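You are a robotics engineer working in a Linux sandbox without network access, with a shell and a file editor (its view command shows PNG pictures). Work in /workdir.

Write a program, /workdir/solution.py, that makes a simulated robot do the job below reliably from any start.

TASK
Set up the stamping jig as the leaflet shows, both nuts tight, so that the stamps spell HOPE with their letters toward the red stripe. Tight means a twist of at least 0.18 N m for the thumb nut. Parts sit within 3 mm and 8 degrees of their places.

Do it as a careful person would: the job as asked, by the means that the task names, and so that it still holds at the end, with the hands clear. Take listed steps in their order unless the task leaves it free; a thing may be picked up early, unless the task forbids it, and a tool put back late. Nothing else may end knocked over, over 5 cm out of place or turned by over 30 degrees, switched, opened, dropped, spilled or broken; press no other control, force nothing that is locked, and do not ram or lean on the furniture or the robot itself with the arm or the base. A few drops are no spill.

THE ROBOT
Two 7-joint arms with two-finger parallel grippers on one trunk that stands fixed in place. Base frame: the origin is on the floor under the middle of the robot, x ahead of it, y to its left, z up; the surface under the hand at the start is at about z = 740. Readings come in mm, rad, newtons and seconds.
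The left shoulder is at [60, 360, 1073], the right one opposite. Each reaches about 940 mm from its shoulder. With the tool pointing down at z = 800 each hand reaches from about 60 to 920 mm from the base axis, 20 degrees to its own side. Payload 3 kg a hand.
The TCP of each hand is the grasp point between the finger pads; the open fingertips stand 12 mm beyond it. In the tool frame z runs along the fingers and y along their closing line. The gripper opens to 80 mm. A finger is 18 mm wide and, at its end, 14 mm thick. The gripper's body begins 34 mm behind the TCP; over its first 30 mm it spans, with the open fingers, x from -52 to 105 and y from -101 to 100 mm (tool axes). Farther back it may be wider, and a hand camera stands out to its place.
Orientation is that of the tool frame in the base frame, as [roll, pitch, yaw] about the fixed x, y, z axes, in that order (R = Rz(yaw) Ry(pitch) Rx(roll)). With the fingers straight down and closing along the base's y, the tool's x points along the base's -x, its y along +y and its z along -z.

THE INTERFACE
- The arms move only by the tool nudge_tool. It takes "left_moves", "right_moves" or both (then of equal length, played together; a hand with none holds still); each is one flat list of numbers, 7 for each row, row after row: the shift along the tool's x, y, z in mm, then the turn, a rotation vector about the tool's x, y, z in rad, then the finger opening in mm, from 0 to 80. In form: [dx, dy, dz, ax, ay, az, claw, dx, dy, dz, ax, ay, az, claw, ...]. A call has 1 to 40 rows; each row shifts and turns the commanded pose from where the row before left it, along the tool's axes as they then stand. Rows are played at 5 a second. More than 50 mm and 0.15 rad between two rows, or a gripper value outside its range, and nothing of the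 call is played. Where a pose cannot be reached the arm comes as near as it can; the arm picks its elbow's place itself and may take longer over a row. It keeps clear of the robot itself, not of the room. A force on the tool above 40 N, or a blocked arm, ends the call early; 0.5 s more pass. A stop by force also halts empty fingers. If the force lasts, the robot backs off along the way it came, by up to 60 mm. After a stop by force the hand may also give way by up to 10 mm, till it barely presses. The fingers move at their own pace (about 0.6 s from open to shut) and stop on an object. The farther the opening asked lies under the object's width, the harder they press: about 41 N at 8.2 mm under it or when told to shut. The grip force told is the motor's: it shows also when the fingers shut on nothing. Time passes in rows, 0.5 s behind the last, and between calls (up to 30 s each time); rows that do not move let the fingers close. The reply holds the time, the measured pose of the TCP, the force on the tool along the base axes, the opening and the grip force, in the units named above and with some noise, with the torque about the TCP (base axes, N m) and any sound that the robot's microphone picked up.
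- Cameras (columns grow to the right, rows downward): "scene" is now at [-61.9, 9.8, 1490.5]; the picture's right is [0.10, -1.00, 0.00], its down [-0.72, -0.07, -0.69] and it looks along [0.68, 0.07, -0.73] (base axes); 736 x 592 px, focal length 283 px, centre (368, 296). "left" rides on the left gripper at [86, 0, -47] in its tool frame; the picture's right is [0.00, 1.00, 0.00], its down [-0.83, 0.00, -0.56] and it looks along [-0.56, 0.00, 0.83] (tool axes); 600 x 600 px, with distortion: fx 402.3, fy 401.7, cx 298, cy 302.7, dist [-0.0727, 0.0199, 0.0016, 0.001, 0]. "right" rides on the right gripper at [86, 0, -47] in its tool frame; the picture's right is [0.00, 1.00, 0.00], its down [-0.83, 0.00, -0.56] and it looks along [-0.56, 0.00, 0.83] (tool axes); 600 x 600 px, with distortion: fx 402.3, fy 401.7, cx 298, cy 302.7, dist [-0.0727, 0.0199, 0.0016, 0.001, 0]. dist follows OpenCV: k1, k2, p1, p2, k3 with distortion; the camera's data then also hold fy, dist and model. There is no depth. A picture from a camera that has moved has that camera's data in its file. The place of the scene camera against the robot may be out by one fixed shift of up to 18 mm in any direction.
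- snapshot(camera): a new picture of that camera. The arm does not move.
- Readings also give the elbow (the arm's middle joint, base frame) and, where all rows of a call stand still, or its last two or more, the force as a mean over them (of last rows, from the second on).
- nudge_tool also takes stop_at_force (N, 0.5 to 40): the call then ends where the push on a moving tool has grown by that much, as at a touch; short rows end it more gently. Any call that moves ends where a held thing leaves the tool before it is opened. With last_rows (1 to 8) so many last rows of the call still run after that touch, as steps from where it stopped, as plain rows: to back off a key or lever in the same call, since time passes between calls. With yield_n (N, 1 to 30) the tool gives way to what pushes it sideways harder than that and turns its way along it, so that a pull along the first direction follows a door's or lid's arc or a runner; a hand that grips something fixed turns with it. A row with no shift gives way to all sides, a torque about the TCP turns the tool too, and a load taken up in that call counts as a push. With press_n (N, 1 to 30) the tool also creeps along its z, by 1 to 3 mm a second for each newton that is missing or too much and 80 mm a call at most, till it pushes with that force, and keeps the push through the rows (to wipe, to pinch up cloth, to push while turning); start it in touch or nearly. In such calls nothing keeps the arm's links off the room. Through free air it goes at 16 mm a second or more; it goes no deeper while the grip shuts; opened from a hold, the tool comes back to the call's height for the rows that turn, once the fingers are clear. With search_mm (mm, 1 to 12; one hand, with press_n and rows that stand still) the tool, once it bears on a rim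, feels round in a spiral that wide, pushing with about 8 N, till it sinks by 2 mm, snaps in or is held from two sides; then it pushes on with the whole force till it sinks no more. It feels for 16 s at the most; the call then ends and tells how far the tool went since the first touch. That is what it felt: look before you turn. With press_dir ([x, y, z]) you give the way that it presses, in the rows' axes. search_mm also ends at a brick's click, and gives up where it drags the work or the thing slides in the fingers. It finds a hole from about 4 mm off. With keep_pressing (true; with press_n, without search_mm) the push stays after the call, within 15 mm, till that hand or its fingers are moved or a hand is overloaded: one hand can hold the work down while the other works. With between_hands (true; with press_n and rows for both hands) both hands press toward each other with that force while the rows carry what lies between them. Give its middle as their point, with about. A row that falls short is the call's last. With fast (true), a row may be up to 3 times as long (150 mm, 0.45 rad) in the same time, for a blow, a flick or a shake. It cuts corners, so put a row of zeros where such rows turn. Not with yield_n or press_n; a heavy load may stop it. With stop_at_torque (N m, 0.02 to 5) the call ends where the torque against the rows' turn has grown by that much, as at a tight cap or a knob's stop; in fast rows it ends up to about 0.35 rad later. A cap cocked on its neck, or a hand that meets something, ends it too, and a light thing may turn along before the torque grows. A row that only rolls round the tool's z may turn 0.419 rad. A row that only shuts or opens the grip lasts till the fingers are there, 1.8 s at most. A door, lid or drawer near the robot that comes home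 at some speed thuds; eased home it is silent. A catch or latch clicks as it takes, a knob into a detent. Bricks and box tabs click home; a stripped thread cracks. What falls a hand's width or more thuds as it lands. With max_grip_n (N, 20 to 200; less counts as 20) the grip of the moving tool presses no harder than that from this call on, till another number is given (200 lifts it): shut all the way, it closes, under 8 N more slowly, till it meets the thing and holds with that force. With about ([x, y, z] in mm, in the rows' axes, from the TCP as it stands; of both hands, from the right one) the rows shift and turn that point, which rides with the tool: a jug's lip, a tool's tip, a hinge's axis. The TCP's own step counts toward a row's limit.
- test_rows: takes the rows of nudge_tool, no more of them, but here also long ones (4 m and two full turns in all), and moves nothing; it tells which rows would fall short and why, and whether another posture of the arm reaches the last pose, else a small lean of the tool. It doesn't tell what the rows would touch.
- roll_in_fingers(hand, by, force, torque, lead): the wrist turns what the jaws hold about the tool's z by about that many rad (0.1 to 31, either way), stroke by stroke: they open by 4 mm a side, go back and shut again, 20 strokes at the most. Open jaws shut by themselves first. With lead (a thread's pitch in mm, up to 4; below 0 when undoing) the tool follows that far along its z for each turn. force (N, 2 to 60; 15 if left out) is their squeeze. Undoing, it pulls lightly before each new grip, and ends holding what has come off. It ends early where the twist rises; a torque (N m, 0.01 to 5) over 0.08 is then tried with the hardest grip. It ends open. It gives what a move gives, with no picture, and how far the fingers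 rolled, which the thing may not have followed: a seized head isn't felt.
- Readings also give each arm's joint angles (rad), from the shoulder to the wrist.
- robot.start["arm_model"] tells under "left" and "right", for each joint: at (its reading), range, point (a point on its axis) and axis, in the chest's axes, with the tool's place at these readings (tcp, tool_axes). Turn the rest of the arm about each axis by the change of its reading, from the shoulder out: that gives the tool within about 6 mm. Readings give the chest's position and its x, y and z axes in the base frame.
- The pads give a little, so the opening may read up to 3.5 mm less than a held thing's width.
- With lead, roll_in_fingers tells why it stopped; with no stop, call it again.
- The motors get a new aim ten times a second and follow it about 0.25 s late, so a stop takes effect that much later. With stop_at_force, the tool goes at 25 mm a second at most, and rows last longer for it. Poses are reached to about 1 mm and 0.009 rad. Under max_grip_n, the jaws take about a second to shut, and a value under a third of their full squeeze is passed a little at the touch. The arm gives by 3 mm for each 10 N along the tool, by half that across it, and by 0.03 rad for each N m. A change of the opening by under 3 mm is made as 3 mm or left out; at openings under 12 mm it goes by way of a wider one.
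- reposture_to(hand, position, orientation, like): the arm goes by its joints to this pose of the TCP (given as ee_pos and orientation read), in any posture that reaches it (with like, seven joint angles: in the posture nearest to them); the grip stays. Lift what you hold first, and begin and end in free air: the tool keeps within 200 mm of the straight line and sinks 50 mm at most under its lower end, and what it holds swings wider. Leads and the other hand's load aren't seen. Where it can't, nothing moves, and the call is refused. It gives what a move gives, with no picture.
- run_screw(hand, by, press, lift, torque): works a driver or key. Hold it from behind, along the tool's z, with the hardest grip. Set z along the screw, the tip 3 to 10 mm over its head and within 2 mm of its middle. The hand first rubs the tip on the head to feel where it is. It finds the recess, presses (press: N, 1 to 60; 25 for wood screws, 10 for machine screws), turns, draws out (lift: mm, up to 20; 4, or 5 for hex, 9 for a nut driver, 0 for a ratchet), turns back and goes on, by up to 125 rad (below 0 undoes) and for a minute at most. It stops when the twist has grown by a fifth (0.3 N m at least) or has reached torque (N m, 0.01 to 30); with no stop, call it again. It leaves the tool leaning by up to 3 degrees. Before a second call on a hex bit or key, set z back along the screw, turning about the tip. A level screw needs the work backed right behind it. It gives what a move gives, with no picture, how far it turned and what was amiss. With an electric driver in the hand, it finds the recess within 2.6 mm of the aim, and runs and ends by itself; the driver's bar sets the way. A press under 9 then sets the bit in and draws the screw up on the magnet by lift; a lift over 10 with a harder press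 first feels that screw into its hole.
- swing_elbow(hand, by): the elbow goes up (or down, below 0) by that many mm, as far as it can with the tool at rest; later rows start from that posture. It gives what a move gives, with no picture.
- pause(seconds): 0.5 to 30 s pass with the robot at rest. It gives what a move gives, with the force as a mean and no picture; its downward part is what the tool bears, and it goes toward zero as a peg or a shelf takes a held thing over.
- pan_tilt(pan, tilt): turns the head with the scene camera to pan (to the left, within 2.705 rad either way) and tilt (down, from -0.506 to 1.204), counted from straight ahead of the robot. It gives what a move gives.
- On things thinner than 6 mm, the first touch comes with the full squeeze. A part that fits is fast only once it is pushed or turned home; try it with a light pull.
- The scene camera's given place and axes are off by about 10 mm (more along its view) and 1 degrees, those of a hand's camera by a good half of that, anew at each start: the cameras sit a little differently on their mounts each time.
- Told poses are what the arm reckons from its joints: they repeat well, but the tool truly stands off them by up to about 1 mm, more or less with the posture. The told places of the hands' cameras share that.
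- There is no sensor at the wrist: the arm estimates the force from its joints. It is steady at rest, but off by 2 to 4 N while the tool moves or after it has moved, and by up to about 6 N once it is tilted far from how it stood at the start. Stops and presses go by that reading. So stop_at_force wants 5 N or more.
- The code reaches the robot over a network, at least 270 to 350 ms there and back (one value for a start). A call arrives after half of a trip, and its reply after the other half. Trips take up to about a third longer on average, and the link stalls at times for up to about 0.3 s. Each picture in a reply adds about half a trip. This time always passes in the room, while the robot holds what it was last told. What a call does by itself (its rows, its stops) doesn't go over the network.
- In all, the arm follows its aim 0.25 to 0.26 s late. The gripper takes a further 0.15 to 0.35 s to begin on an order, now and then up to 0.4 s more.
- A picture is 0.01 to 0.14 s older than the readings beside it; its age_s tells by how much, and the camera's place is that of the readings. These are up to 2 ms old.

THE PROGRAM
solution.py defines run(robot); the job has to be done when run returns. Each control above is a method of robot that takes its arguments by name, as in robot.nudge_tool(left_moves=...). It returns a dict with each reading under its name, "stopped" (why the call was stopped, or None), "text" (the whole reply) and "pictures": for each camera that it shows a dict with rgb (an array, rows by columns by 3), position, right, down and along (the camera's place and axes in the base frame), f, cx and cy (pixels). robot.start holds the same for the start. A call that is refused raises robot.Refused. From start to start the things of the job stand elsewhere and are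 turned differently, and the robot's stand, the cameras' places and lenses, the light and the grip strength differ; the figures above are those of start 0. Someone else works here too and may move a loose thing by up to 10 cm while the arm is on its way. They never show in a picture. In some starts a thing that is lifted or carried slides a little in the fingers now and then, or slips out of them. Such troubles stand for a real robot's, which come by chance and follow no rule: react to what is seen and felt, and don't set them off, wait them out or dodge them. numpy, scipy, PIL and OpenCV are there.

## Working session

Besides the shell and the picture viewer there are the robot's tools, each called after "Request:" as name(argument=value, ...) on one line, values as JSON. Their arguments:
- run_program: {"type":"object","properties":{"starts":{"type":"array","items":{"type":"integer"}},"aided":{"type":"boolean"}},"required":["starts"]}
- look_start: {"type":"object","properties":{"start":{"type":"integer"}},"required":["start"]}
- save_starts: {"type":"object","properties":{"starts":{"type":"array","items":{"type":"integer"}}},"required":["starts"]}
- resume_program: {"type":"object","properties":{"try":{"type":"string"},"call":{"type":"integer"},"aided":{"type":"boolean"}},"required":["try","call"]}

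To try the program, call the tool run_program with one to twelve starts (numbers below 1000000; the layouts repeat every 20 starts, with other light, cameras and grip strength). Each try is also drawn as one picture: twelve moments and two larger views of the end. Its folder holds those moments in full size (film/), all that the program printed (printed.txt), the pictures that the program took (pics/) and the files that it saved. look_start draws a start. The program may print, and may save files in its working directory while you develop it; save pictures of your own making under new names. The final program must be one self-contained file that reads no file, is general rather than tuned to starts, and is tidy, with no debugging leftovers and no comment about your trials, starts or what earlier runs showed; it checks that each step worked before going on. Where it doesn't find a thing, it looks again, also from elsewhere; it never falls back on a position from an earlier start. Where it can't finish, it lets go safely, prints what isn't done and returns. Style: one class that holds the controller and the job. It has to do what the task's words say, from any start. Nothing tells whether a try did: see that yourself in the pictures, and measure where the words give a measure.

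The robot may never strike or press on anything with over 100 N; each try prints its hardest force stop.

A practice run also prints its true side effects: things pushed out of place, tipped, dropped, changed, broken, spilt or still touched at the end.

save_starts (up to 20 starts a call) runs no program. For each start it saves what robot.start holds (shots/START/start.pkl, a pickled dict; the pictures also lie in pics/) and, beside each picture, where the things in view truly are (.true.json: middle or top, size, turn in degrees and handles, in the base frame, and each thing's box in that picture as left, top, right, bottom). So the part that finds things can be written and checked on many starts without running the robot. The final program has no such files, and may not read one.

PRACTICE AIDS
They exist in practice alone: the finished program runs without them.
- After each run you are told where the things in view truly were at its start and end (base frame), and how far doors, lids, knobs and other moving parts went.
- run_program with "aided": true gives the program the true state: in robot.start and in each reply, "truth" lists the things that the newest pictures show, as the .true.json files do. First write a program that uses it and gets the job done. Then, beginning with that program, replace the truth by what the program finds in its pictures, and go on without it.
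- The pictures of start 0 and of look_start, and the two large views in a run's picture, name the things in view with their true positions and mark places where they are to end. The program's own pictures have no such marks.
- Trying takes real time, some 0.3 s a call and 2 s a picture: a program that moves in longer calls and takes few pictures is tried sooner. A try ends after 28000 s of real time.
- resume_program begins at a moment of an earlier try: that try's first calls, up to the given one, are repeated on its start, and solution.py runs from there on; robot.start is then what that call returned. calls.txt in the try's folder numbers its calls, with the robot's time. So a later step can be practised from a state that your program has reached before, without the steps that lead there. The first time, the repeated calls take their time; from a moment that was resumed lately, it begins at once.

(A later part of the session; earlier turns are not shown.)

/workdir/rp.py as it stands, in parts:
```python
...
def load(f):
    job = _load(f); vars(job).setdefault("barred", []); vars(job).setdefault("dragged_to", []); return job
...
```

Request:
run_program(starts=[121,122,123,124,125,126,127,128,129,130])

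```text
start 121: the program ran to its end; ended at 841 s after 266 calls; force stops 0; side effects: none; picture: runs/046_start121/film.png
truly, at the start (base frame, mm): brass name plate middle [562.0, 240.0, 760.0], turned -90.0 degrees; stamp guide middle [632.0, 240.0, 759.0], turned -90.0 degrees; blue letter stamp middle [652.0, -155.0, 785.0], turned -90.0 degrees; yellow letter stamp middle [652.0, -75.0, 785.0], turned -90.0 degrees; green letter stamp middle [652.0, -195.0, 785.0], turned -90.0 degrees; orange letter stamp middle [652.0, -115.0, 785.0], turned -90.0 degrees; thumb nut middle [696.0, -147.0, 756.0], turned 71.0 degrees; thumb nut middle [599.0, -166.0, 756.0], turned 28.0 degrees; stamping jig middle [587.0, 50.0, 777.0], turned -90.0 degrees; brown job board middle [617.0, 50.0, 755.0], turned -90.0 degrees; stamping jig leaflet middle [862.0, 45.0, 873.0], turned -89.0 degrees; pendant box middle [472.0, -560.0, 749.0], turned -86.0 degrees; wax tin middle [562.0, -560.0, 748.0], turned -90.0 degrees
truly, at the end (base frame, mm): brass name plate middle [587.0, 50.0, 778.0], turned -90.0 degrees; stamp guide middle [588.0, 49.0, 788.0], turned -90.0 degrees; blue letter stamp middle [588.0, 79.0, 814.0], turned -90.0 degrees; yellow letter stamp middle [588.0, 59.0, 814.0], turned -90.0 degrees; green letter stamp middle [588.0, 39.0, 814.0], turned -90.0 degrees; orange letter stamp middle [587.0, 19.0, 814.0], turned -90.0 degrees; thumb nut middle [587.0, -11.0, 805.0], turned 154.0 degrees; thumb nut middle [587.0, 109.0, 805.0], turned -126.0 degrees; pendant box middle [472.0, -560.0, 749.0], turned -86.0 degrees; teal mailer left inner wall middle [382.0, -586.0, 741.0], turned to -0.0 degrees (shut 90.0, open 0.0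); teal mailer left wall top middle [382.0, -615.0, 741.0], turned to -0.0 degrees (shut 90.0, open 0.0); teal mailer left outer wall middle [382.0, -645.0, 741.0], turned to -0.0 degrees (shut 90.0, open 0.0); teal mailer left back ear middle [459.0, -653.0, 741.0], turned to 0.0 degrees (shut 90.0, open 0.0); wax tin middle [562.0, -560.0, 748.0], turned -90.0 degrees; teal mailer left front ear middle [305.0, -653.0, 741.0], turned to -0.0 degrees (shut 90.0, open 0.0); teal mailer left lid wing middle [537.0, -664.0, 741.0], turned to 0.0 degrees (shut 90.0, open 0.0)
truly, parts that move: teal mailer left inner wall turns from 90 (shut) to 0 (open) degrees: -0 at the start, -0 to -0 on the way, -0 at the end; teal mailer left wall top turns from 90 (shut) to 0 (open) degrees: -0 at the start, -0 to -0 on the way, -0 at the end; teal mailer left outer wall turns from 90 (shut) to 0 (open) degrees: -0 at the start, -0 to -0 on the way, -0 at the end; teal mailer left back ear turns from 90 (shut) to 0 (open) degrees: 0 at the start, 0 to 0 on the way, 0 at the end; teal mailer left front ear turns from 90 (shut) to 0 (open) degrees: -0 at the start, -0 to -0 on the way, -0 at the end; teal mailer left lid wing turns from 90 (shut) to 0 (open) degrees: 0 at the start, 0 to 0 on the way, 0 at the end
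The jig is set up and spells HOPE.

start 122: the program ran to its end; ended at 940 s after 318 calls; force stops 0; side effects: none; picture: runs/046_start122/film.png
truly, at the start (base frame, mm): brass name plate middle [612.0, 290.0, 760.0], turned -90.0 degrees; stamp guide middle [682.0, 290.0, 759.0], turned -90.0 degrees; blue letter stamp middle [702.0, -105.0, 785.0], turned -90.0 degrees; yellow letter stamp middle [702.0, -25.0, 785.0], turned -90.0 degrees; green letter stamp middle [702.0, -145.0, 785.0], turned -90.0 degrees; orange letter stamp middle [702.0, -65.0, 785.0], turned -90.0 degrees; thumb nut middle [627.0, -64.0, 756.0], turned -116.0 degrees; thumb nut middle [569.0, -41.0, 756.0], turned -123.0 degrees; stamping jig middle [637.0, 100.0, 777.0], turned -90.0 degrees; brown job board middle [667.0, 100.0, 755.0], turned -90.0 degrees; stamping jig leaflet middle [919.0, 198.0, 873.0], turned -97.0 degrees; wax tin middle [612.0, -510.0, 748.0], turned -90.0 degrees; pendant box middle [522.0, -510.0, 749.0], turned -86.0 degrees
truly, at the end (base frame, mm): brass name plate middle [638.0, 100.0, 778.0], turned -90.0 degrees; stamp guide middle [638.0, 100.0, 788.0], turned -90.0 degrees; blue letter stamp middle [638.0, 130.0, 814.0], turned -90.0 degrees; yellow letter stamp middle [638.0, 110.0, 814.0], turned -90.0 degrees; green letter stamp middle [638.0, 89.0, 814.0], turned -90.0 degrees; orange letter stamp middle [638.0, 70.0, 814.0], turned -90.0 degrees; thumb nut middle [638.0, 160.0, 805.0], turned -59.0 degrees; thumb nut middle [637.0, 40.0, 805.0], turned -136.0 degrees; teal mailer left inner wall middle [432.0, -536.0, 741.0], turned to -0.0 degrees (shut 90.0, open 0.0); teal mailer left wall top middle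 [432.0, -565.0, 741.0], turned to -0.0 degrees (shut 90.0, open 0.0); teal mailer left outer wall middle [432.0, -595.0, 741.0], turned to -0.0 degrees (shut 90.0, open 0.0); teal mailer left front ear middle [356.0, -603.0, 741.0], turned to -0.0 degrees (shut 90.0, open 0.0); pendant box middle [522.0, -510.0, 749.0], turned -86.0 degrees; teal mailer left back ear middle [509.0, -603.0, 741.0], turned to 0.0 degrees (shut 90.0, open 0.0); teal mailer middle [432.0, -710.0, 741.0], turned -90.0 degrees; teal mailer front wall middle [355.0, -710.0, 741.0], turned to 0.0 degrees (shut 90.0, open 0.0)
truly, parts that move: teal mailer left inner wall turns from 90 (shut) to 0 (open) degrees: -0 at the start, -0 to -0 on the way, -0 at the end; teal mailer left wall top turns from 90 (shut) to 0 (open) degrees: -0 at the start, -0 to -0 on the way, -0 at the end; teal mailer left outer wall turns from 90 (shut) to 0 (open) degrees: -0 at the start, -0 to -0 on the way, -0 at the end; teal mailer left front ear turns from 90 (shut) to 0 (open) degrees: -0 at the start, -0 to -0 on the way, -0 at the end; teal mailer left back ear turns from 90 (shut) to 0 (open) degrees: 0 at the start, 0 to 0 on the way, 0 at the end; teal mailer front wall turns from 90 (shut) to 0 (open) degrees: 0 at the start, 0 to 0 on the way, 0 at the end
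the guide slipped out of the fingers
the stamp slipped out of the fingers
The jig is set up and spells HOPE.

start 123: the program ran to its end; ended at 856 s after 271 calls; force stops 0; side effects: none; picture: runs/046_start123/film.png
truly, at the start (base frame, mm): brass name plate middle [612.0, 240.0, 760.0], turned -90.0 degrees; stamp guide middle [682.0, 240.0, 759.0], turned -90.0 degrees; blue letter stamp middle [702.0, -155.0, 785.0], turned -90.0 degrees; yellow letter stamp middle [702.0, -75.0, 785.0], turned -90.0 degrees; green letter stamp middle [702.0, -195.0, 785.0], turned -90.0 degrees; orange letter stamp middle [702.0, -115.0, 785.0], turned -90.0 degrees; thumb nut middle [560.0, 175.0, 756.0], turned -107.0 degrees; thumb nut middle [595.0, -137.0, 756.0], turned -144.0 degrees; stamping jig middle [637.0, 50.0, 777.0], turned -90.0 degrees; brown job board middle [667.0, 50.0, 755.0], turned -90.0 degrees
truly, at the end (base frame, mm): brass name plate middle [635.0, 50.0, 778.0], turned -89.0 degrees; stamp guide middle [635.0, 51.0, 788.0], turned -88.0 degrees; blue letter stamp middle [634.0, 81.0, 814.0], turned -88.0 degrees; yellow letter stamp middle [635.0, 61.0, 814.0], turned -88.0 degrees; green letter stamp middle [635.0, 41.0, 814.0], turned -88.0 degrees; orange letter stamp middle [636.0, 21.0, 814.0], turned -89.0 degrees; thumb nut middle [633.0, 110.0, 805.0], turned -116.0 degrees; thumb nut middle [636.0, -10.0, 805.0], turned -117.0 degrees; teal mailer left inner wall middle [432.0, -586.0, 741.0], turned to -0.0 degrees (shut 90.0, open 0.0); teal mailer left wall top middle [432.0, -615.0, 741.0], turned to -0.0 degrees (shut 90.0, open 0.0); pendant box middle [522.0, -560.0, 749.0], turned -86.0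 degrees; teal mailer left outer wall middle [432.0, -645.0, 741.0], turned to -0.0 degrees (shut 90.0, open 0.0); teal mailer left front ear middle [356.0, -653.0, 741.0], turned to -0.0 degrees (shut 90.0, open 0.0); teal mailer left back ear middle [509.0, -653.0, 741.0], turned to 0.0 degrees (shut 90.0, open 0.0); wax tin middle [612.0, -560.0, 748.0], turned -90.0 degrees; teal mailer left lid wing middle [587.0, -664.0, 741.0], turned to 0.0 degrees (shut 90.0, open 0.0)
truly, parts that move: teal mailer left inner wall turns from 90 (shut) to 0 (open) degrees: -0 at the start, -0 to -0 on the way, -0 at the end; teal mailer left wall top turns from 90 (shut) to 0 (open) degrees: -0 at the start, -0 to -0 on the way, -0 at the end; teal mailer left outer wall turns from 90 (shut) to 0 (open) degrees: -0 at the start, -0 to -0 on the way, -0 at the end; teal mailer left front ear turns from 90 (shut) to 0 (open) degrees: -0 at the start, -0 to -0 on the way, -0 at the end; teal mailer left back ear turns from 90 (shut) to 0 (open) degrees: 0 at the start, 0 to 0 on the way, 0 at the end; teal mailer left lid wing turns from 90 (shut) to 0 (open) degrees: 0 at the start, 0 to 0 on the way, 0 at the end
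The jig is set up and spells HOPE.

start 124: the program ran to its end; ended at 1436 s after 419 calls; force stops 0; side effects: none; picture: runs/046_start124/film.png
truly, at the start (base frame, mm): brass name plate middle [612.0, 240.0, 760.0], turned -90.0 degrees; stamp guide middle [682.0, 240.0, 759.0], turned -90.0 degrees; blue letter stamp middle [702.0, -155.0, 785.0], turned -90.0 degrees; yellow letter stamp middle [702.0, -75.0, 785.0], turned -90.0 degrees; green letter stamp middle [702.0, -195.0, 785.0], turned -90.0 degrees; orange letter stamp middle [702.0, -115.0, 785.0], turned -90.0 degrees; thumb nut middle [785.0, -104.0, 751.0], turned 70.0 degrees; thumb nut middle [786.0, -218.0, 749.0], turned -69.0 degrees; pendant box middle [522.0, -560.0, 749.0], turned -86.0 degrees; wax tin middle [612.0, -560.0, 748.0], turned -90.0 degrees; stamping jig middle [637.0, 50.0, 777.0], turned -90.0 degrees; teal mailer left inner wall middle [432.0, -586.0, 741.0], turned to -0.0 degrees (shut 90.0, open 0.0); brown job board middle [667.0, 50.0, 755.0], turned -90.0 degrees; teal mailer left wall top middle [432.0, -615.0, 741.0], turned to -0.0 degrees (shut 90.0, open 0.0); teal mailer left back ear middle [509.0, -653.0, 741.0], turned to 0.0 degrees (shut 90.0, open 0.0); teal mailer left lid wing middle [587.0, -664.0, 741.0], turned to 0.0 degrees (shut 90.0, open 0.0)
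truly, at the end (base frame, mm): brass name plate middle [635.0, 52.0, 778.0], turned -91.0 degrees; stamp guide middle [635.0, 52.0, 788.0], turned -91.0 degrees; blue letter stamp middle [635.0, 81.0, 814.0], turned -91.0 degrees; yellow letter stamp middle [635.0, 62.0, 814.0], turned -91.0 degrees; green letter stamp middle [635.0, 41.0, 814.0], turned -91.0 degrees; orange letter stamp middle [635.0, 22.0, 814.0], turned -91.0 degrees; thumb nut middle [635.0, -8.0, 805.0], turned -29.0 degrees; thumb nut middle [636.0, 112.0, 805.0], turned -123.0 degrees; teal mailer left inner wall middle [432.0, -586.0, 741.0], turned to -0.0 degrees (shut 90.0, open 0.0); teal mailer left wall top middle [432.0, -615.0, 741.0], turned to -0.0 degrees (shut 90.0, open 0.0); pendant box middle [522.0, -560.0, 749.0], turned -86.0 degrees; teal mailer left outer wall middle [432.0, -645.0, 741.0], turned to -0.0 degrees (shut 90.0, open 0.0); teal mailer left front ear middle [356.0, -653.0, 741.0], turned to -0.0 degrees (shut 90.0, open 0.0); teal mailer left back ear middle [509.0, -653.0, 741.0], turned to 0.0 degrees (shut 90.0, open 0.0); wax tin middle [612.0, -560.0, 748.0], turned -90.0 degrees; teal mailer left lid wing middle [587.0, -664.0, 741.0], turned to 0.0 degrees (shut 90.0, open 0.0)
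truly, parts that move: teal mailer left inner wall turns from 90 (shut) to 0 (open) degrees: -0 at the start, -0 to -0 on the way, -0 at the end; teal mailer left wall top turns from 90 (shut) to 0 (open) degrees: -0 at the start, -0 to -0 on the way, -0 at the end; teal mailer left back ear turns from 90 (shut) to 0 (open) degrees: 0 at the start, 0 to 0 on the way, 0 at the end; teal mailer left lid wing turns from 90 (shut) to 0 (open) degrees: 0 at the start, 0 to 0 on the way, 0 at the end; teal mailer left outer wall turns from 90 (shut) to 0 (open) degrees: -0 at the start, -0 to -0 on the way, -0 at the end; teal mailer left front ear turns from 90 (shut) to 0 (open) degrees: -0 at the start, -0 to -0 on the way, -0 at the end
The jig is set up and spells HOPE.

start 125: the program ran to its end; ended at 1174 s after 329 calls; force stops 0; side effects: none; picture: runs/046_start125/film.png
truly, at the start (base frame, mm): brass name plate middle [612.0, 290.0, 760.0], turned -90.0 degrees; stamp guide middle [682.0, 290.0, 759.0], turned -90.0 degrees; blue letter stamp middle [702.0, -105.0, 785.0], turned -90.0 degrees; yellow letter stamp middle [702.0, -25.0, 785.0], turned -90.0 degrees; green letter stamp middle [702.0, -145.0, 785.0], turned -90.0 degrees; orange letter stamp middle [702.0, -65.0, 785.0], turned -90.0 degrees; thumb nut middle [743.0, -173.0, 756.0], turned -131.0 degrees; thumb nut middle [621.0, -146.0, 756.0], turned -132.0 degrees; stamping jig middle [637.0, 100.0, 777.0], turned -90.0 degrees; brown job board middle [667.0, 100.0, 755.0], turned -90.0 degrees; pendant box middle [522.0, -510.0, 749.0], turned -86.0 degrees
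truly, at the end (base frame, mm): brass name plate middle [638.0, 99.0, 778.0], turned -91.0 degrees; stamp guide middle [639.0, 100.0, 788.0], turned -91.0 degrees; blue letter stamp middle [639.0, 130.0, 814.0], turned -90.0 degrees; yellow letter stamp middle [639.0, 110.0, 814.0], turned -91.0 degrees; green letter stamp middle [639.0, 90.0, 814.0], turned -91.0 degrees; orange letter stamp middle [639.0, 70.0, 814.0], turned -91.0 degrees; thumb nut middle [637.0, 40.0, 805.0], turned -140.0 degrees; thumb nut middle [639.0, 160.0, 805.0], turned -114.0 degrees; teal mailer left inner wall middle [432.0, -536.0, 741.0], turned to -0.0 degrees (shut 90.0, open 0.0); teal mailer left wall top middle [432.0, -565.0, 741.0], turned to -0.0 degrees (shut 90.0, open 0.0); teal mailer left outer wall middle [432.0, -595.0, 741.0], turned to -0.0 degrees (shut 90.0, open 0.0); teal mailer left front ear middle [355.0, -603.0, 741.0], turned to -0.0 degrees (shut 90.0, open 0.0); pendant box middle [522.0, -510.0, 749.0], turned -86.0 degrees; teal mailer left back ear middle [509.0, -603.0, 741.0], turned to 0.0 degrees (shut 90.0, open 0.0); teal mailer middle [432.0, -710.0, 741.0], turned -90.0 degrees; wax tin middle [612.0, -510.0, 748.0], turned -90.0 degrees
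truly, parts that move: teal mailer left inner wall turns from 90 (shut) to 0 (open) degrees: -0 at the start, -0 to -0 on the way, -0 at the end; teal mailer left wall top turns from 90 (shut) to 0 (open) degrees: -0 at the start, -0 to -0 on the way, -0 at the end; teal mailer left outer wall turns from 90 (shut) to 0 (open) degrees: -0 at the start, -0 to -0 on the way, -0 at the end; teal mailer left front ear turns from 90 (shut) to 0 (open) degrees: -0 at the start, -0 to -0 on the way, -0 at the end; teal mailer left back ear turns from 90 (shut) to 0 (open) degrees: 0 at the start, 0 to 0 on the way, 0 at the end
The jig is set up and spells HOPE.

start 126: the program ran to its end; ended at 1013 s after 348 calls; force stops 0; side effects: none; picture: runs/046_start126/film.png
truly, at the start (base frame, mm): brass name plate middle [612.0, 240.0, 760.0], turned -90.0 degrees; stamp guide middle [682.0, 240.0, 759.0], turned -90.0 degrees; blue letter stamp middle [702.0, -155.0, 785.0], turned -90.0 degrees; yellow letter stamp middle [702.0, -75.0, 785.0], turned -90.0 degrees; green letter stamp middle [702.0, -195.0, 785.0], turned -90.0 degrees; orange letter stamp middle [702.0, -115.0, 785.0], turned -90.0 degrees; thumb nut middle [569.0, 133.0, 756.0], turned -175.0 degrees; thumb nut middle [642.0, -224.0, 756.0], turned -127.0 degrees; stamping jig middle [637.0, 50.0, 777.0], turned -90.0 degrees; brown job board middle [667.0, 50.0, 755.0], turned -90.0 degrees; stamping jig leaflet middle [912.0, 170.0, 873.0], turned -84.0 degrees
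truly, at the end (base frame, mm): brass name plate middle [635.0, 50.0, 778.0], turned -90.0 degrees; stamp guide middle [635.0, 50.0, 788.0], turned -90.0 degrees; blue letter stamp middle [635.0, 80.0, 814.0], turned -90.0 degrees; yellow letter stamp middle [635.0, 60.0, 814.0], turned -90.0 degrees; green letter stamp middle [635.0, 40.0, 814.0], turned -90.0 degrees; orange letter stamp middle [635.0, 20.0, 814.0], turned -90.0 degrees; thumb nut middle [635.0, -10.0, 805.0], turned -116.0 degrees; thumb nut middle [635.0, 110.0, 805.0], turned -115.0 degrees; teal mailer left inner wall middle [432.0, -586.0, 741.0], turned to -0.0 degrees (shut 90.0, open 0.0); teal mailer left wall top middle [432.0, -615.0, 741.0], turned to -0.0 degrees (shut 90.0, open 0.0); pendant box middle [522.0, -560.0, 749.0], turned -86.0 degrees; teal mailer left outer wall middle [432.0, -645.0, 741.0], turned to -0.0 degrees (shut 90.0, open 0.0); teal mailer left front ear middle [356.0, -653.0, 741.0], turned to -0.0 degrees (shut 90.0, open 0.0); teal mailer left back ear middle [509.0, -653.0, 741.0], turned to 0.0 degrees (shut 90.0, open 0.0); wax tin middle [612.0, -560.0, 748.0], turned -90.0 degrees; teal mailer left lid wing middle [587.0, -664.0, 741.0], turned to 0.0 degrees (shut 90.0, open 0.0)
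truly, parts that move: teal mailer left inner wall turns from 90 (shut) to 0 (open) degrees: -0 at the start, -0 to -0 on the way, -0 at the end; teal mailer left wall top turns from 90 (shut) to 0 (open) degrees: -0 at the start, -0 to -0 on the way, -0 at the end; teal mailer left outer wall turns from 90 (shut) to 0 (open) degrees: -0 at the start, -0 to -0 on the way, -0 at the end; teal mailer left front ear turns from 90 (shut) to 0 (open) degrees: -0 at the start, -0 to -0 on the way, -0 at the end; teal mailer left back ear turns from 90 (shut) to 0 (open) degrees: 0 at the start, 0 to 0 on the way, 0 at the end; teal mailer left lid wing turns from 90 (shut) to 0 (open) degrees: 0 at the start, 0 to 0 on the way, 0 at the end
the plate slipped out of the fingers
the nut slipped out of the fingers
The jig is set up and spells HOPE.

start 127: the program ran to its end; ended at 824 s after 266 calls; force stops 0; side effects: none; picture: runs/046_start127/film.png
truly, at the start (base frame, mm): brass name plate middle [562.0, 240.0, 760.0], turned -90.0 degrees; stamp guide middle [632.0, 240.0, 759.0], turned -90.0 degrees; blue letter stamp middle [652.0, -155.0, 785.0], turned -90.0 degrees; yellow letter stamp middle [652.0, -75.0, 785.0], turned -90.0 degrees; green letter stamp middle [652.0, -195.0, 785.0], turned -90.0 degrees; orange letter stamp middle [652.0, -115.0, 785.0], turned -90.0 degrees; thumb nut middle [528.0, -107.0, 756.0], turned 142.0 degrees; thumb nut middle [611.0, -189.0, 756.0], turned -31.0 degrees; stamping jig middle [587.0, 50.0, 777.0], turned -90.0 degrees; brown job board middle [617.0, 50.0, 755.0], turned -90.0 degrees; wax tin middle [562.0, -560.0, 748.0], turned -90.0 degrees; pendant box middle [472.0, -560.0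, 749.0], turned -86.0 degrees; stamping jig leaflet middle [880.0, 119.0, 873.0], turned -81.0 degrees
truly, at the end (base frame, mm): brass name plate middle [587.0, 50.0, 778.0], turned -90.0 degrees; stamp guide middle [587.0, 50.0, 788.0], turned -90.0 degrees; blue letter stamp middle [586.0, 80.0, 814.0], turned -89.0 degrees; yellow letter stamp middle [586.0, 60.0, 814.0], turned -90.0 degrees; green letter stamp middle [586.0, 40.0, 814.0], turned -90.0 degrees; orange letter stamp middle [587.0, 21.0, 814.0], turned -90.0 degrees; thumb nut middle [587.0, -10.0, 805.0], turned 130.0 degrees; thumb nut middle [586.0, 110.0, 805.0], turned -137.0 degrees; pendant box middle [472.0, -560.0, 749.0], turned -86.0 degrees; teal mailer left inner wall middle [382.0, -586.0, 741.0], turned to -0.0 degrees (shut 90.0, open 0.0); teal mailer left wall top middle [382.0, -615.0, 741.0], turned to -0.0 degrees (shut 90.0, open 0.0); teal mailer left outer wall middle [382.0, -645.0, 741.0], turned to -0.0 degrees (shut 90.0, open 0.0); teal mailer left back ear middle [459.0, -653.0, 741.0], turned to 0.0 degrees (shut 90.0, open 0.0); wax tin middle [562.0, -560.0, 748.0], turned -90.0 degrees; teal mailer left front ear middle [306.0, -653.0, 741.0], turned to -0.0 degrees (shut 90.0, open 0.0); teal mailer left lid wing middle [537.0, -664.0, 741.0], turned to 0.0 degrees (shut 90.0, open 0.0)
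truly, parts that move: teal mailer left inner wall turns from 90 (shut) to 0 (open) degrees: -0 at the start, -0 to -0 on the way, -0 at the end; teal mailer left wall top turns from 90 (shut) to 0 (open) degrees: -0 at the start, -0 to -0 on the way, -0 at the end; teal mailer left outer wall turns from 90 (shut) to 0 (open) degrees: -0 at the start, -0 to -0 on the way, -0 at the end; teal mailer left back ear turns from 90 (shut) to 0 (open) degrees: 0 at the start, 0 to 0 on the way, 0 at the end; teal mailer left front ear turns from 90 (shut) to 0 (open) degrees: -0 at the start, -0 to -0 on the way, -0 at the end; teal mailer left lid wing turns from 90 (shut) to 0 (open) degrees: 0 at the start, 0 to 0 on the way, 0 at the end
The jig is set up and spells HOPE.

start 128: the program ran to its end; ended at 1641 s after 444 calls; force stops 0; side effects: none; picture: runs/046_start128/film.png
truly, at the start (base frame, mm): brass name plate middle [712.0, 240.0, 760.0], turned -90.0 degrees; stamp guide middle [782.0, 240.0, 759.0], turned -90.0 degrees; blue letter stamp middle [802.0, -155.0, 785.0], turned -90.0 degrees; yellow letter stamp middle [802.0, -75.0, 785.0], turned -90.0 degrees; green letter stamp middle [802.0, -195.0, 785.0], turned -90.0 degrees; orange letter stamp middle [802.0, -115.0, 785.0], turned -90.0 degrees; thumb nut middle [887.0, -139.0, 749.0], turned -21.0 degrees; thumb nut middle [665.0, 16.0, 756.0], turned -23.0 degrees; stamping jig middle [737.0, 50.0, 777.0], turned -90.0 degrees; pendant box middle [622.0, -560.0, 749.0], turned -86.0 degrees; brown job board middle [767.0, 50.0, 755.0], turned -90.0 degrees; teal mailer left inner wall middle [532.0, -586.0, 741.0], turned to -0.0 degrees (shut 90.0, open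 0.0)
truly, at the end (base frame, mm): stamp guide middle [734.0, 51.0, 788.0], turned -90.0 degrees; blue letter stamp middle [734.0, 81.0, 814.0], turned -90.0 degrees; yellow letter stamp middle [734.0, 61.0, 814.0], turned -90.0 degrees; green letter stamp middle [734.0, 41.0, 814.0], turned -90.0 degrees; orange letter stamp middle [734.0, 21.0, 814.0], turned -90.0 degrees; thumb nut middle [734.0, 111.0, 805.0], turned 31.0 degrees; thumb nut middle [734.0, -9.0, 805.0], turned 20.0 degrees; teal mailer left inner wall middle [532.0, -586.0, 741.0], turned to -0.0 degrees (shut 90.0, open 0.0); teal mailer left front ear middle [456.0, -653.0, 741.0], turned to -0.0 degrees (shut 90.0, open 0.0); teal mailer left wall top middle [532.0, -615.0, 741.0], turned to -0.0 degrees (shut 90.0, open 0.0); teal mailer left outer wall middle [532.0, -645.0, 741.0], turned to -0.0 degrees (shut 90.0, open 0.0); pendant box middle [622.0, -560.0, 749.0], turned -86.0 degrees; teal mailer left back ear middle [609.0, -653.0, 741.0], turned to 0.0 degrees (shut 90.0, open 0.0); teal mailer front wall middle [455.0, -760.0, 741.0], turned to 0.0 degrees (shut 90.0, open 0.0); teal mailer middle [532.0, -760.0, 741.0], turned -90.0 degrees; wax tin middle [712.0, -560.0, 748.0], turned -90.0 degrees
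truly, parts that move: teal mailer left inner wall turns from 90 (shut) to 0 (open) degrees: -0 at the start, -0 to -0 on the way, -0 at the end; teal mailer left front ear turns from 90 (shut) to 0 (open) degrees: -0 at the start, -0 to -0 on the way, -0 at the end; teal mailer left wall top turns from 90 (shut) to 0 (open) degrees: -0 at the start, -0 to -0 on the way, -0 at the end; teal mailer left outer wall turns from 90 (shut) to 0 (open) degrees: -0 at the start, -0 to -0 on the way, -0 at the end; teal mailer left back ear turns from 90 (shut) to 0 (open) degrees: 0 at the start, 0 to 0 on the way, 0 at the end; teal mailer front wall turns from 90 (shut) to 0 (open) degrees: 0 at the start, 0 to 0 on the way, 0 at the end
the plate is not seen well in the fingers
the plate slipped out of the fingers
the stamp slipped out of the fingers
The jig is set up and spells HOPE.

start 129: the program ran to its end; ended at 1200 s after 285 calls; force stops 0; side effects: none; picture: runs/046_start129/film.png
truly, at the start (base frame, mm): brass name plate middle [662.0, 190.0, 760.0], turned -90.0 degrees; stamp guide middle [732.0, 190.0, 759.0], turned -90.0 degrees; blue letter stamp middle [752.0, -205.0, 785.0], turned -90.0 degrees; yellow letter stamp middle [752.0, -125.0, 785.0], turned -90.0 degrees; green letter stamp middle [752.0, -245.0, 785.0], turned -90.0 degrees; orange letter stamp middle [752.0, -165.0, 785.0], turned -90.0 degrees; thumb nut middle [619.0, 150.0, 756.0], turned 153.0 degrees; thumb nut middle [824.0, -192.0, 756.0], turned -160.0 degrees; stamping jig middle [687.0, 0.0, 777.0], turned -90.0 degrees; brown job board middle [717.0, 0.0, 755.0], turned -90.0 degrees; pendant box middle [572.0, -610.0, 749.0], turned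 -86.0 degrees; wax tin middle [662.0, -610.0, 748.0], turned -90.0 degrees
truly, at the end (base frame, mm): brass name plate middle [687.0, 0.0, 778.0], turned -90.0 degrees; stamp guide middle [687.0, 0.0, 788.0], turned -90.0 degrees; blue letter stamp middle [752.0, -205.0, 785.0], turned -90.0 degrees; yellow letter stamp middle [752.0, -125.0, 785.0], turned -90.0 degrees; green letter stamp middle [752.0, -245.0, 785.0], turned -90.0 degrees; orange letter stamp middle [752.0, -165.0, 785.0], turned -90.0 degrees; thumb nut middle [686.0, -61.0, 805.0], turned 91.0 degrees; teal mailer left inner wall middle [482.0, -636.0, 741.0], turned to -0.0 degrees (shut 90.0, open 0.0); teal mailer left wall top middle [482.0, -665.0, 741.0], turned to -0.0 degrees (shut 90.0, open 0.0); pendant box middle [572.0, -610.0, 749.0], turned -86.0 degrees; teal mailer left front ear middle [405.0, -703.0, 741.0], turned to -0.0 degrees (shut 90.0, open 0.0); teal mailer left outer wall middle [482.0, -695.0, 741.0], turned to -0.0 degrees (shut 90.0, open 0.0); teal mailer left back ear middle [559.0, -703.0, 741.0], turned to 0.0 degrees (shut 90.0, open 0.0); wax tin middle [662.0, -610.0, 748.0], turned -90.0 degrees; teal mailer front wall middle [404.0, -810.0, 741.0], turned to 0.0 degrees (shut 90.0, open 0.0); teal mailer middle [482.0, -810.0, 741.0], turned -90.0 degrees
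truly, parts that move: teal mailer left inner wall turns from 90 (shut) to 0 (open) degrees: -0 at the start, -0 to -0 on the way, -0 at the end; teal mailer left wall top turns from 90 (shut) to 0 (open) degrees: -0 at the start, -0 to -0 on the way, -0 at the end; teal mailer left front ear turns from 90 (shut) to 0 (open) degrees: -0 at the start, -0 to -0 on the way, -0 at the end; teal mailer left outer wall turns from 90 (shut) to 0 (open) degrees: -0 at the start, -0 to -0 on the way, -0 at the end; teal mailer left back ear turns from 90 (shut) to 0 (open) degrees: 0 at the start, 0 to 0 on the way, 0 at the end; teal mailer front wall turns from 90 (shut) to 0 (open) degrees: 0 at the start, 0 to 0 on the way, 0 at the end
the nut was missed by the fingers
the nut cannot be reached
the nut cannot be reached
the nut cannot be reached
the nut cannot be reached
the nut cannot be reached
the nut cannot be reached
the nut cannot be reached
Not done: screw on a nut, set the stamps, check the word

start 130: the program ran to its end; ended at 985 s after 319 calls; force stops 0; side effects: none; picture: runs/046_start130/film.png
truly, at the start (base frame, mm): brass name plate middle [662.0, 240.0, 760.0], turned -90.0 degrees; stamp guide middle [732.0, 240.0, 759.0], turned -90.0 degrees; blue letter stamp middle [752.0, -155.0, 785.0], turned -90.0 degrees; yellow letter stamp middle [752.0, -75.0, 785.0], turned -90.0 degrees; green letter stamp middle [752.0, -195.0, 785.0], turned -90.0 degrees; orange letter stamp middle [752.0, -115.0, 785.0], turned -90.0 degrees; thumb nut middle [837.0, -146.0, 749.0], turned 67.0 degrees; thumb nut middle [619.0, -23.0, 756.0], turned 146.0 degrees; stamping jig middle [687.0, 50.0, 777.0], turned -90.0 degrees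; brown job board middle [717.0, 50.0, 755.0], turned -90.0 degrees; pendant box middle [572.0, -560.0, 749.0], turned -86.0 degrees; wax tin middle [662.0, -560.0, 748.0], turned -90.0 degrees; teal mailer left inner wall middle [482.0, -586.0, 741.0], turned to -0.0 degrees (shut 90.0, open 0.0); teal mailer left wall top middle [482.0, -615.0, 741.0], turned to -0.0 degrees (shut 90.0, open 0.0)
truly, at the end (base frame, mm): brass name plate middle [686.0, 49.0, 778.0], turned -89.0 degrees; stamp guide middle [686.0, 50.0, 788.0], turned 91.0 degrees; blue letter stamp middle [686.0, 81.0, 814.0], turned -89.0 degrees; yellow letter stamp middle [686.0, 61.0, 814.0], turned -90.0 degrees; green letter stamp middle [687.0, 40.0, 814.0], turned -90.0 degrees; orange letter stamp middle [687.0, 21.0, 814.0], turned -90.0 degrees; thumb nut middle [686.0, 110.0, 805.0], turned -52.0 degrees; thumb nut middle [687.0, -10.0, 805.0], turned -173.0 degrees; teal mailer left inner wall middle [482.0, -586.0, 741.0], turned to -0.0 degrees (shut 90.0, open 0.0); teal mailer left wall top middle [482.0, -615.0, 741.0], turned to -0.0 degrees (shut 90.0, open 0.0); teal mailer left front ear middle [405.0, -653.0, 741.0], turned to -0.0 degrees (shut 90.0, open 0.0); teal mailer left outer wall middle [482.0, -645.0, 741.0], turned to -0.0 degrees (shut 90.0, open 0.0); pendant box middle [572.0, -560.0, 749.0], turned -86.0 degrees; teal mailer left back ear middle [559.0, -653.0, 741.0], turned to 0.0 degrees (shut 90.0, open 0.0); teal mailer front wall middle [404.0, -760.0, 741.0], turned to 0.0 degrees (shut 90.0, open 0.0); wax tin middle [662.0, -560.0, 748.0], turned -90.0 degrees
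truly, parts that move: teal mailer left inner wall turns from 90 (shut) to 0 (open) degrees: -0 at the start, -0 to -0 on the way, -0 at the end; teal mailer left wall top turns from 90 (shut) to 0 (open) degrees: -0 at the start, -0 to -0 on the way, -0 at the end; teal mailer left front ear turns from 90 (shut) to 0 (open) degrees: -0 at the start, -0 to -0 on the way, -0 at the end; teal mailer left outer wall turns from 90 (shut) to 0 (open) degrees: -0 at the start, -0 to -0 on the way, -0 at the end; teal mailer left back ear turns from 90 (shut) to 0 (open) degrees: 0 at the start, 0 to 0 on the way, 0 at the end; teal mailer front wall turns from 90 (shut) to 0 (open) degrees: 0 at the start, 0 to 0 on the way, 0 at the end
The jig is set up and spells HOPE.
```

View /workdir/runs/046_start129/film.png

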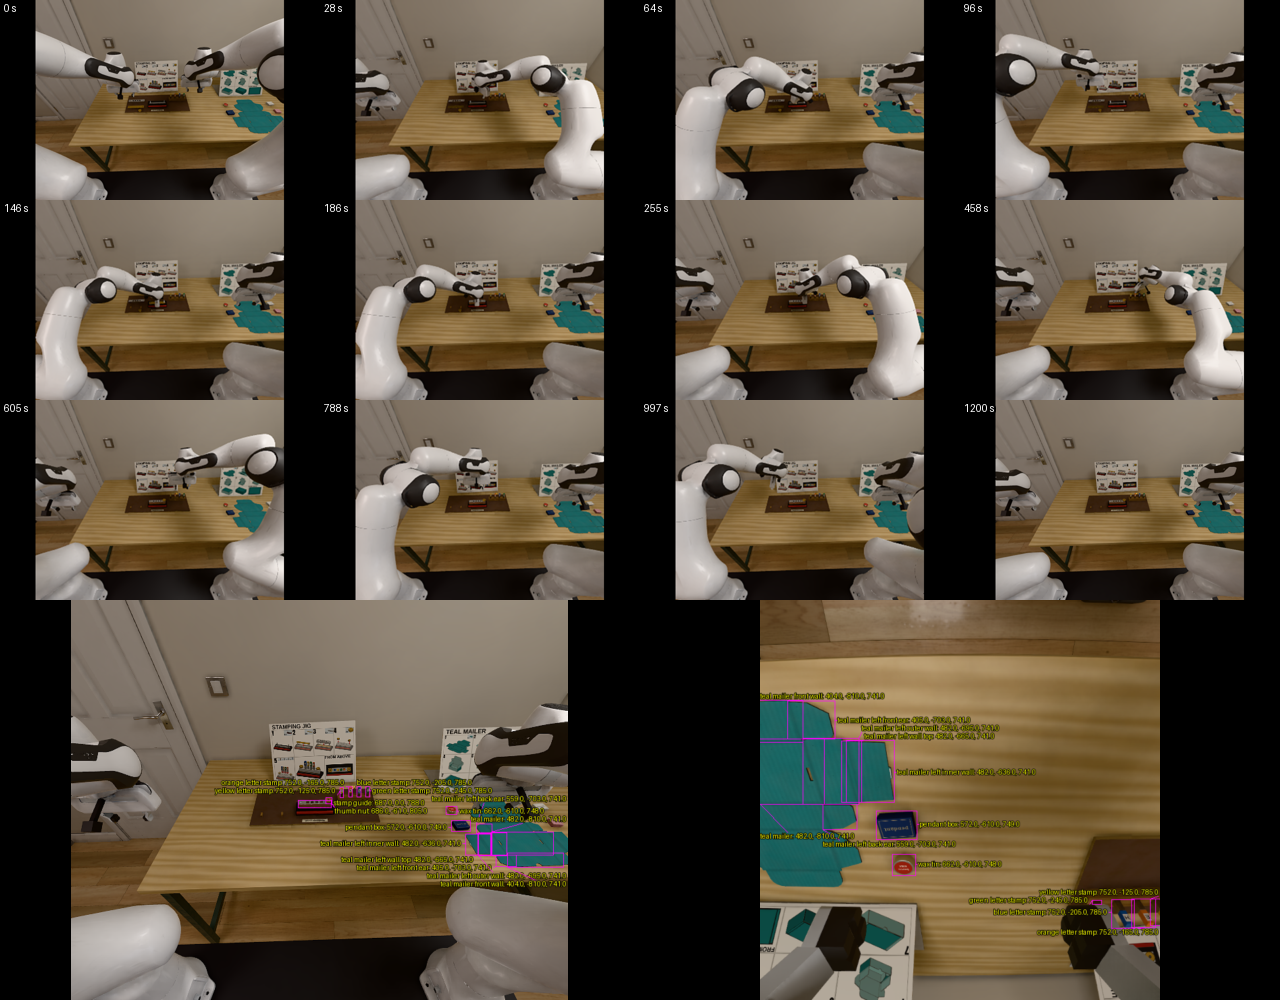

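```bash
cd /workdir; ls runs/046_start129/pics | grep png | tr '\n' ' '; echo; sed -n 120,200p runs/046_start129/calls.txt | tr '\n' ';'; echo; cat fp.py; cat mont.py | head -30
```

```text
000_left.png 000_right.png 000_scene.png 004_right.png 007_right.png 009_right.png 012_right.png 014_right.png 017_right.png 019_right.png 022_right.png 024_right.png 027_right.png 029_right.png 033_left.png 036_left.png 038_left.png 041_left.png 043_left.png 046_left.png 049_left.png 051_left.png 054_left.png 058_left.png 065_left.png 068_left.png 073_left.png 076_left.png 080_left.png 087_left.png 089_left.png 101_left.png 104_left.png 110_right.png 117_right.png 120_right.png 125_right.png 134_right.png 141_right.png 147_right.png 154_right.png 160_right.png 163_right.png 173_left.png 175_left.png 178_left.png 181_right.png 183_right.png 185_right.png 188_right.png 190_right.png 192_right.png 196_left.png 198_left.png 200_left.png 203_right.png 205_right.png 208_right.png 210_right.png 212_right.png 214_right.png 219_left.png 221_left.png 223_left.png 227_right.png 229_right.png 232_right.png 234_right.png 236_right.png 239_right.png 243_left.png 245_left.png 247_left.png 250_right.png 252_right.png 254_right.png 257_right.png 259_right.png 261_right.png 265_left.png 267_left.png 269_left.png 272_right.png 274_right.png 276_right.png 279_right.png 281_right.png 283_right.png 286_left.png 289_left.png 291_left.png 294_right.png 296_right.png 298_right.png 301_right.png 303_right.png 305_right.png 309_left.png 311_left.png 314_left.png 317_right.png 319_right.png 321_right.png 323_right.png 325_right.png 327_right.png 
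120 412.8 s snapshot;121 415.1 s nudge_tool;122 416.4 s nudge_tool;123 417.9 s nudge_tool;124 431.5 s roll_in_fingers;125 433.3 s nudge_tool;126 433.8 s snapshot;127 435.4 s nudge_tool;128 437.1 s nudge_tool;129 439.0 s nudge_tool;130 440.6 s nudge_tool;131 441.8 s nudge_tool;132 442.2 s snapshot;133 453.6 s nudge_tool;134 455.5 s nudge_tool;135 455.9 s snapshot;136 457.8 s nudge_tool;137 459.7 s nudge_tool;138 461.6 s nudge_tool;139 463.9 s nudge_tool;140 465.4 s nudge_tool;141 470.4 s nudge_tool;142 472.2 s nudge_tool;143 476.5 s nudge_tool;144 476.9 s snapshot;145 481.1 s nudge_tool;146 481.5 s snapshot;147 485.7 s nudge_tool;148 486.2 s snapshot;149 490.2 s nudge_tool;150 494.5 s nudge_tool;151 494.9 s snapshot;152 499.0 s nudge_tool;153 499.4 s snapshot;154 503.5 s nudge_tool;155 504.0 s snapshot;156 531.8 s nudge_tool;157 532.2 s snapshot;158 535.1 s nudge_tool;159 535.5 s snapshot;160 538.5 s nudge_tool;161 539.0 s snapshot;162 574.3 s nudge_tool;163 578.6 s nudge_tool;164 579.0 s snapshot;165 583.2 s nudge_tool;166 583.6 s snapshot;167 587.7 s nudge_tool;168 588.1 s snapshot;169 592.0 s nudge_tool;170 596.4 s nudge_tool;171 596.7 s snapshot;172 600.9 s nudge_tool;173 601.2 s snapshot;174 605.3 s nudge_tool;175 605.7 s snapshot;176 628.9 s nudge_tool;177 629.4 s snapshot;178 632.3 s nudge_tool;179 632.7 s snapshot;180 635.6 s nudge_tool;181 636.0 s snapshot;182 670.6 s nudge_tool;183 673.0 s reposture_to;184 677.2 s nudge_tool;185 677.7 s snapshot;186 681.8 s nudge_tool;187 682.2 s snapshot;188 686.2 s nudge_tool;189 686.6 s snapshot;190 690.7 s nudge_tool;191 693.2 s reposture_to;192 697.5 s nudge_tool;193 697.9 s snapshot;194 702.0 s nudge_tool;195 702.4 s snapshot;196 706.6 s nudge_tool;197 707.0 s snapshot;198 740.3 s nudge_tool;199 740.8 s snapshot;200 743.7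 s nudge_tool;
"""offline replay from the pics of a final-build run"""
import json, sys, types, glob
from PIL import Image
src = "".join(open(f"/workdir/src/{f}").read() for f in ("p1_geom.py","p2_models.py","p3_job.py"))
exec(src)
np.set_printoptions(suppress=True, precision=2, linewidth=200)
def pic(run, name):
    d = json.load(open(f"/workdir/runs/{run}/pics/{name}.json")); d["rgb"] = np.array(Image.open(f"/workdir/runs/{run}/pics/{name}.png").convert("RGB")); return d
CAM = shift(86, 0, -47) @ turn(*Rotation.from_matrix(np.transpose([[0,1,0],[-0.83,0,-0.56],[-0.56,0,0.83]])).as_rotvec())
def view_of(run, name, offset=None, width=80):
    v = read_picture(pic(run, name)); v.tool = v.eye @ inverse(CAM)
    if offset is not None: v.eye = v.eye @ offset
    return covered(v, fingers(width, v.tool), 6 if offset is not None else 25)
def names(run, hand): return sorted(f.split("/")[-1][:-4] for f in glob.glob(f"/workdir/runs/{run}/pics/*_{hand}.png"))
def calib(run, hand, guess):
    ns = names(run, hand)[1:]
    ns = ns[1:7] if hand == "right" else ns[:6]
    views = [view_of(run, n) for n in ns]
    b = guess_painted(views[0], BOARD_PAINT, guess, (120,120,.3), 2000)
    return hand_eye(views, b)
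def brief(x): return f"<{place(x).round(1)} yaw{np.degrees(heading(x)):.1f} lean{np.degrees(lean(x)):.1f}>"
def blank():
    j = StampingJob.__new__(StampingJob); j.parts=[]; j.held=None; j.leaflet=None; j.barred=[]; return j
import sys,cv2,numpy as np
def mont(ims,cols,out=None):
    h=max(i.shape[0] for i in ims); w=max(i.shape[1] for i in ims)
    rows=(len(ims)+cols-1)//cols
    M=np.zeros((rows*h,cols*w,3),np.uint8)
    for k,i in enumerate(ims):
        if i.ndim==2: i=cv2.cvtColor(i,cv2.COLOR_GRAY2BGR)
        M[k//cols*h:k//cols*h+i.shape[0],k%cols*w:k%cols*w+i.shape[1]]=i
    if out: cv2.imwrite(out,M)
    return M
if __name__=='__main__':
    mont([cv2.imread(f) for f in sys.argv[3:]],int(sys.argv[2]),sys.argv[1])
```

```bash
cd /workdir && p=runs/046_start129/pics && python mont.py v/m.png 3 $p/027_right.png $p/163_right.png $p/185_right.png $p/188_right.png $p/190_right.png $p/192_right.png; python - <<'EOF'
import json
for n in ('160_right','163_right','188_right','190_right','192_right'):
    d=json.load(open(f'/workdir/runs/046_start129/pics/{n}.json')); print(n, d['position'], d['along'])
EOF
```

```text
160_right [685.2, -147.2, 905.0] [0.0086, 0.5618, -0.8273]
163_right [771.3, -276.1, 825.5] [0.3032, 0.7917, -0.5304]
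188_right [738.8, -164.7, 937.0] [0.2303, -0.1866, -0.9551]
190_right [705.9, -232.4, 936.1] [0.2699, 0.1177, -0.9557]
192_right [802.4, -256.8, 937.0] [0.0214, 0.2895, -0.957]
```

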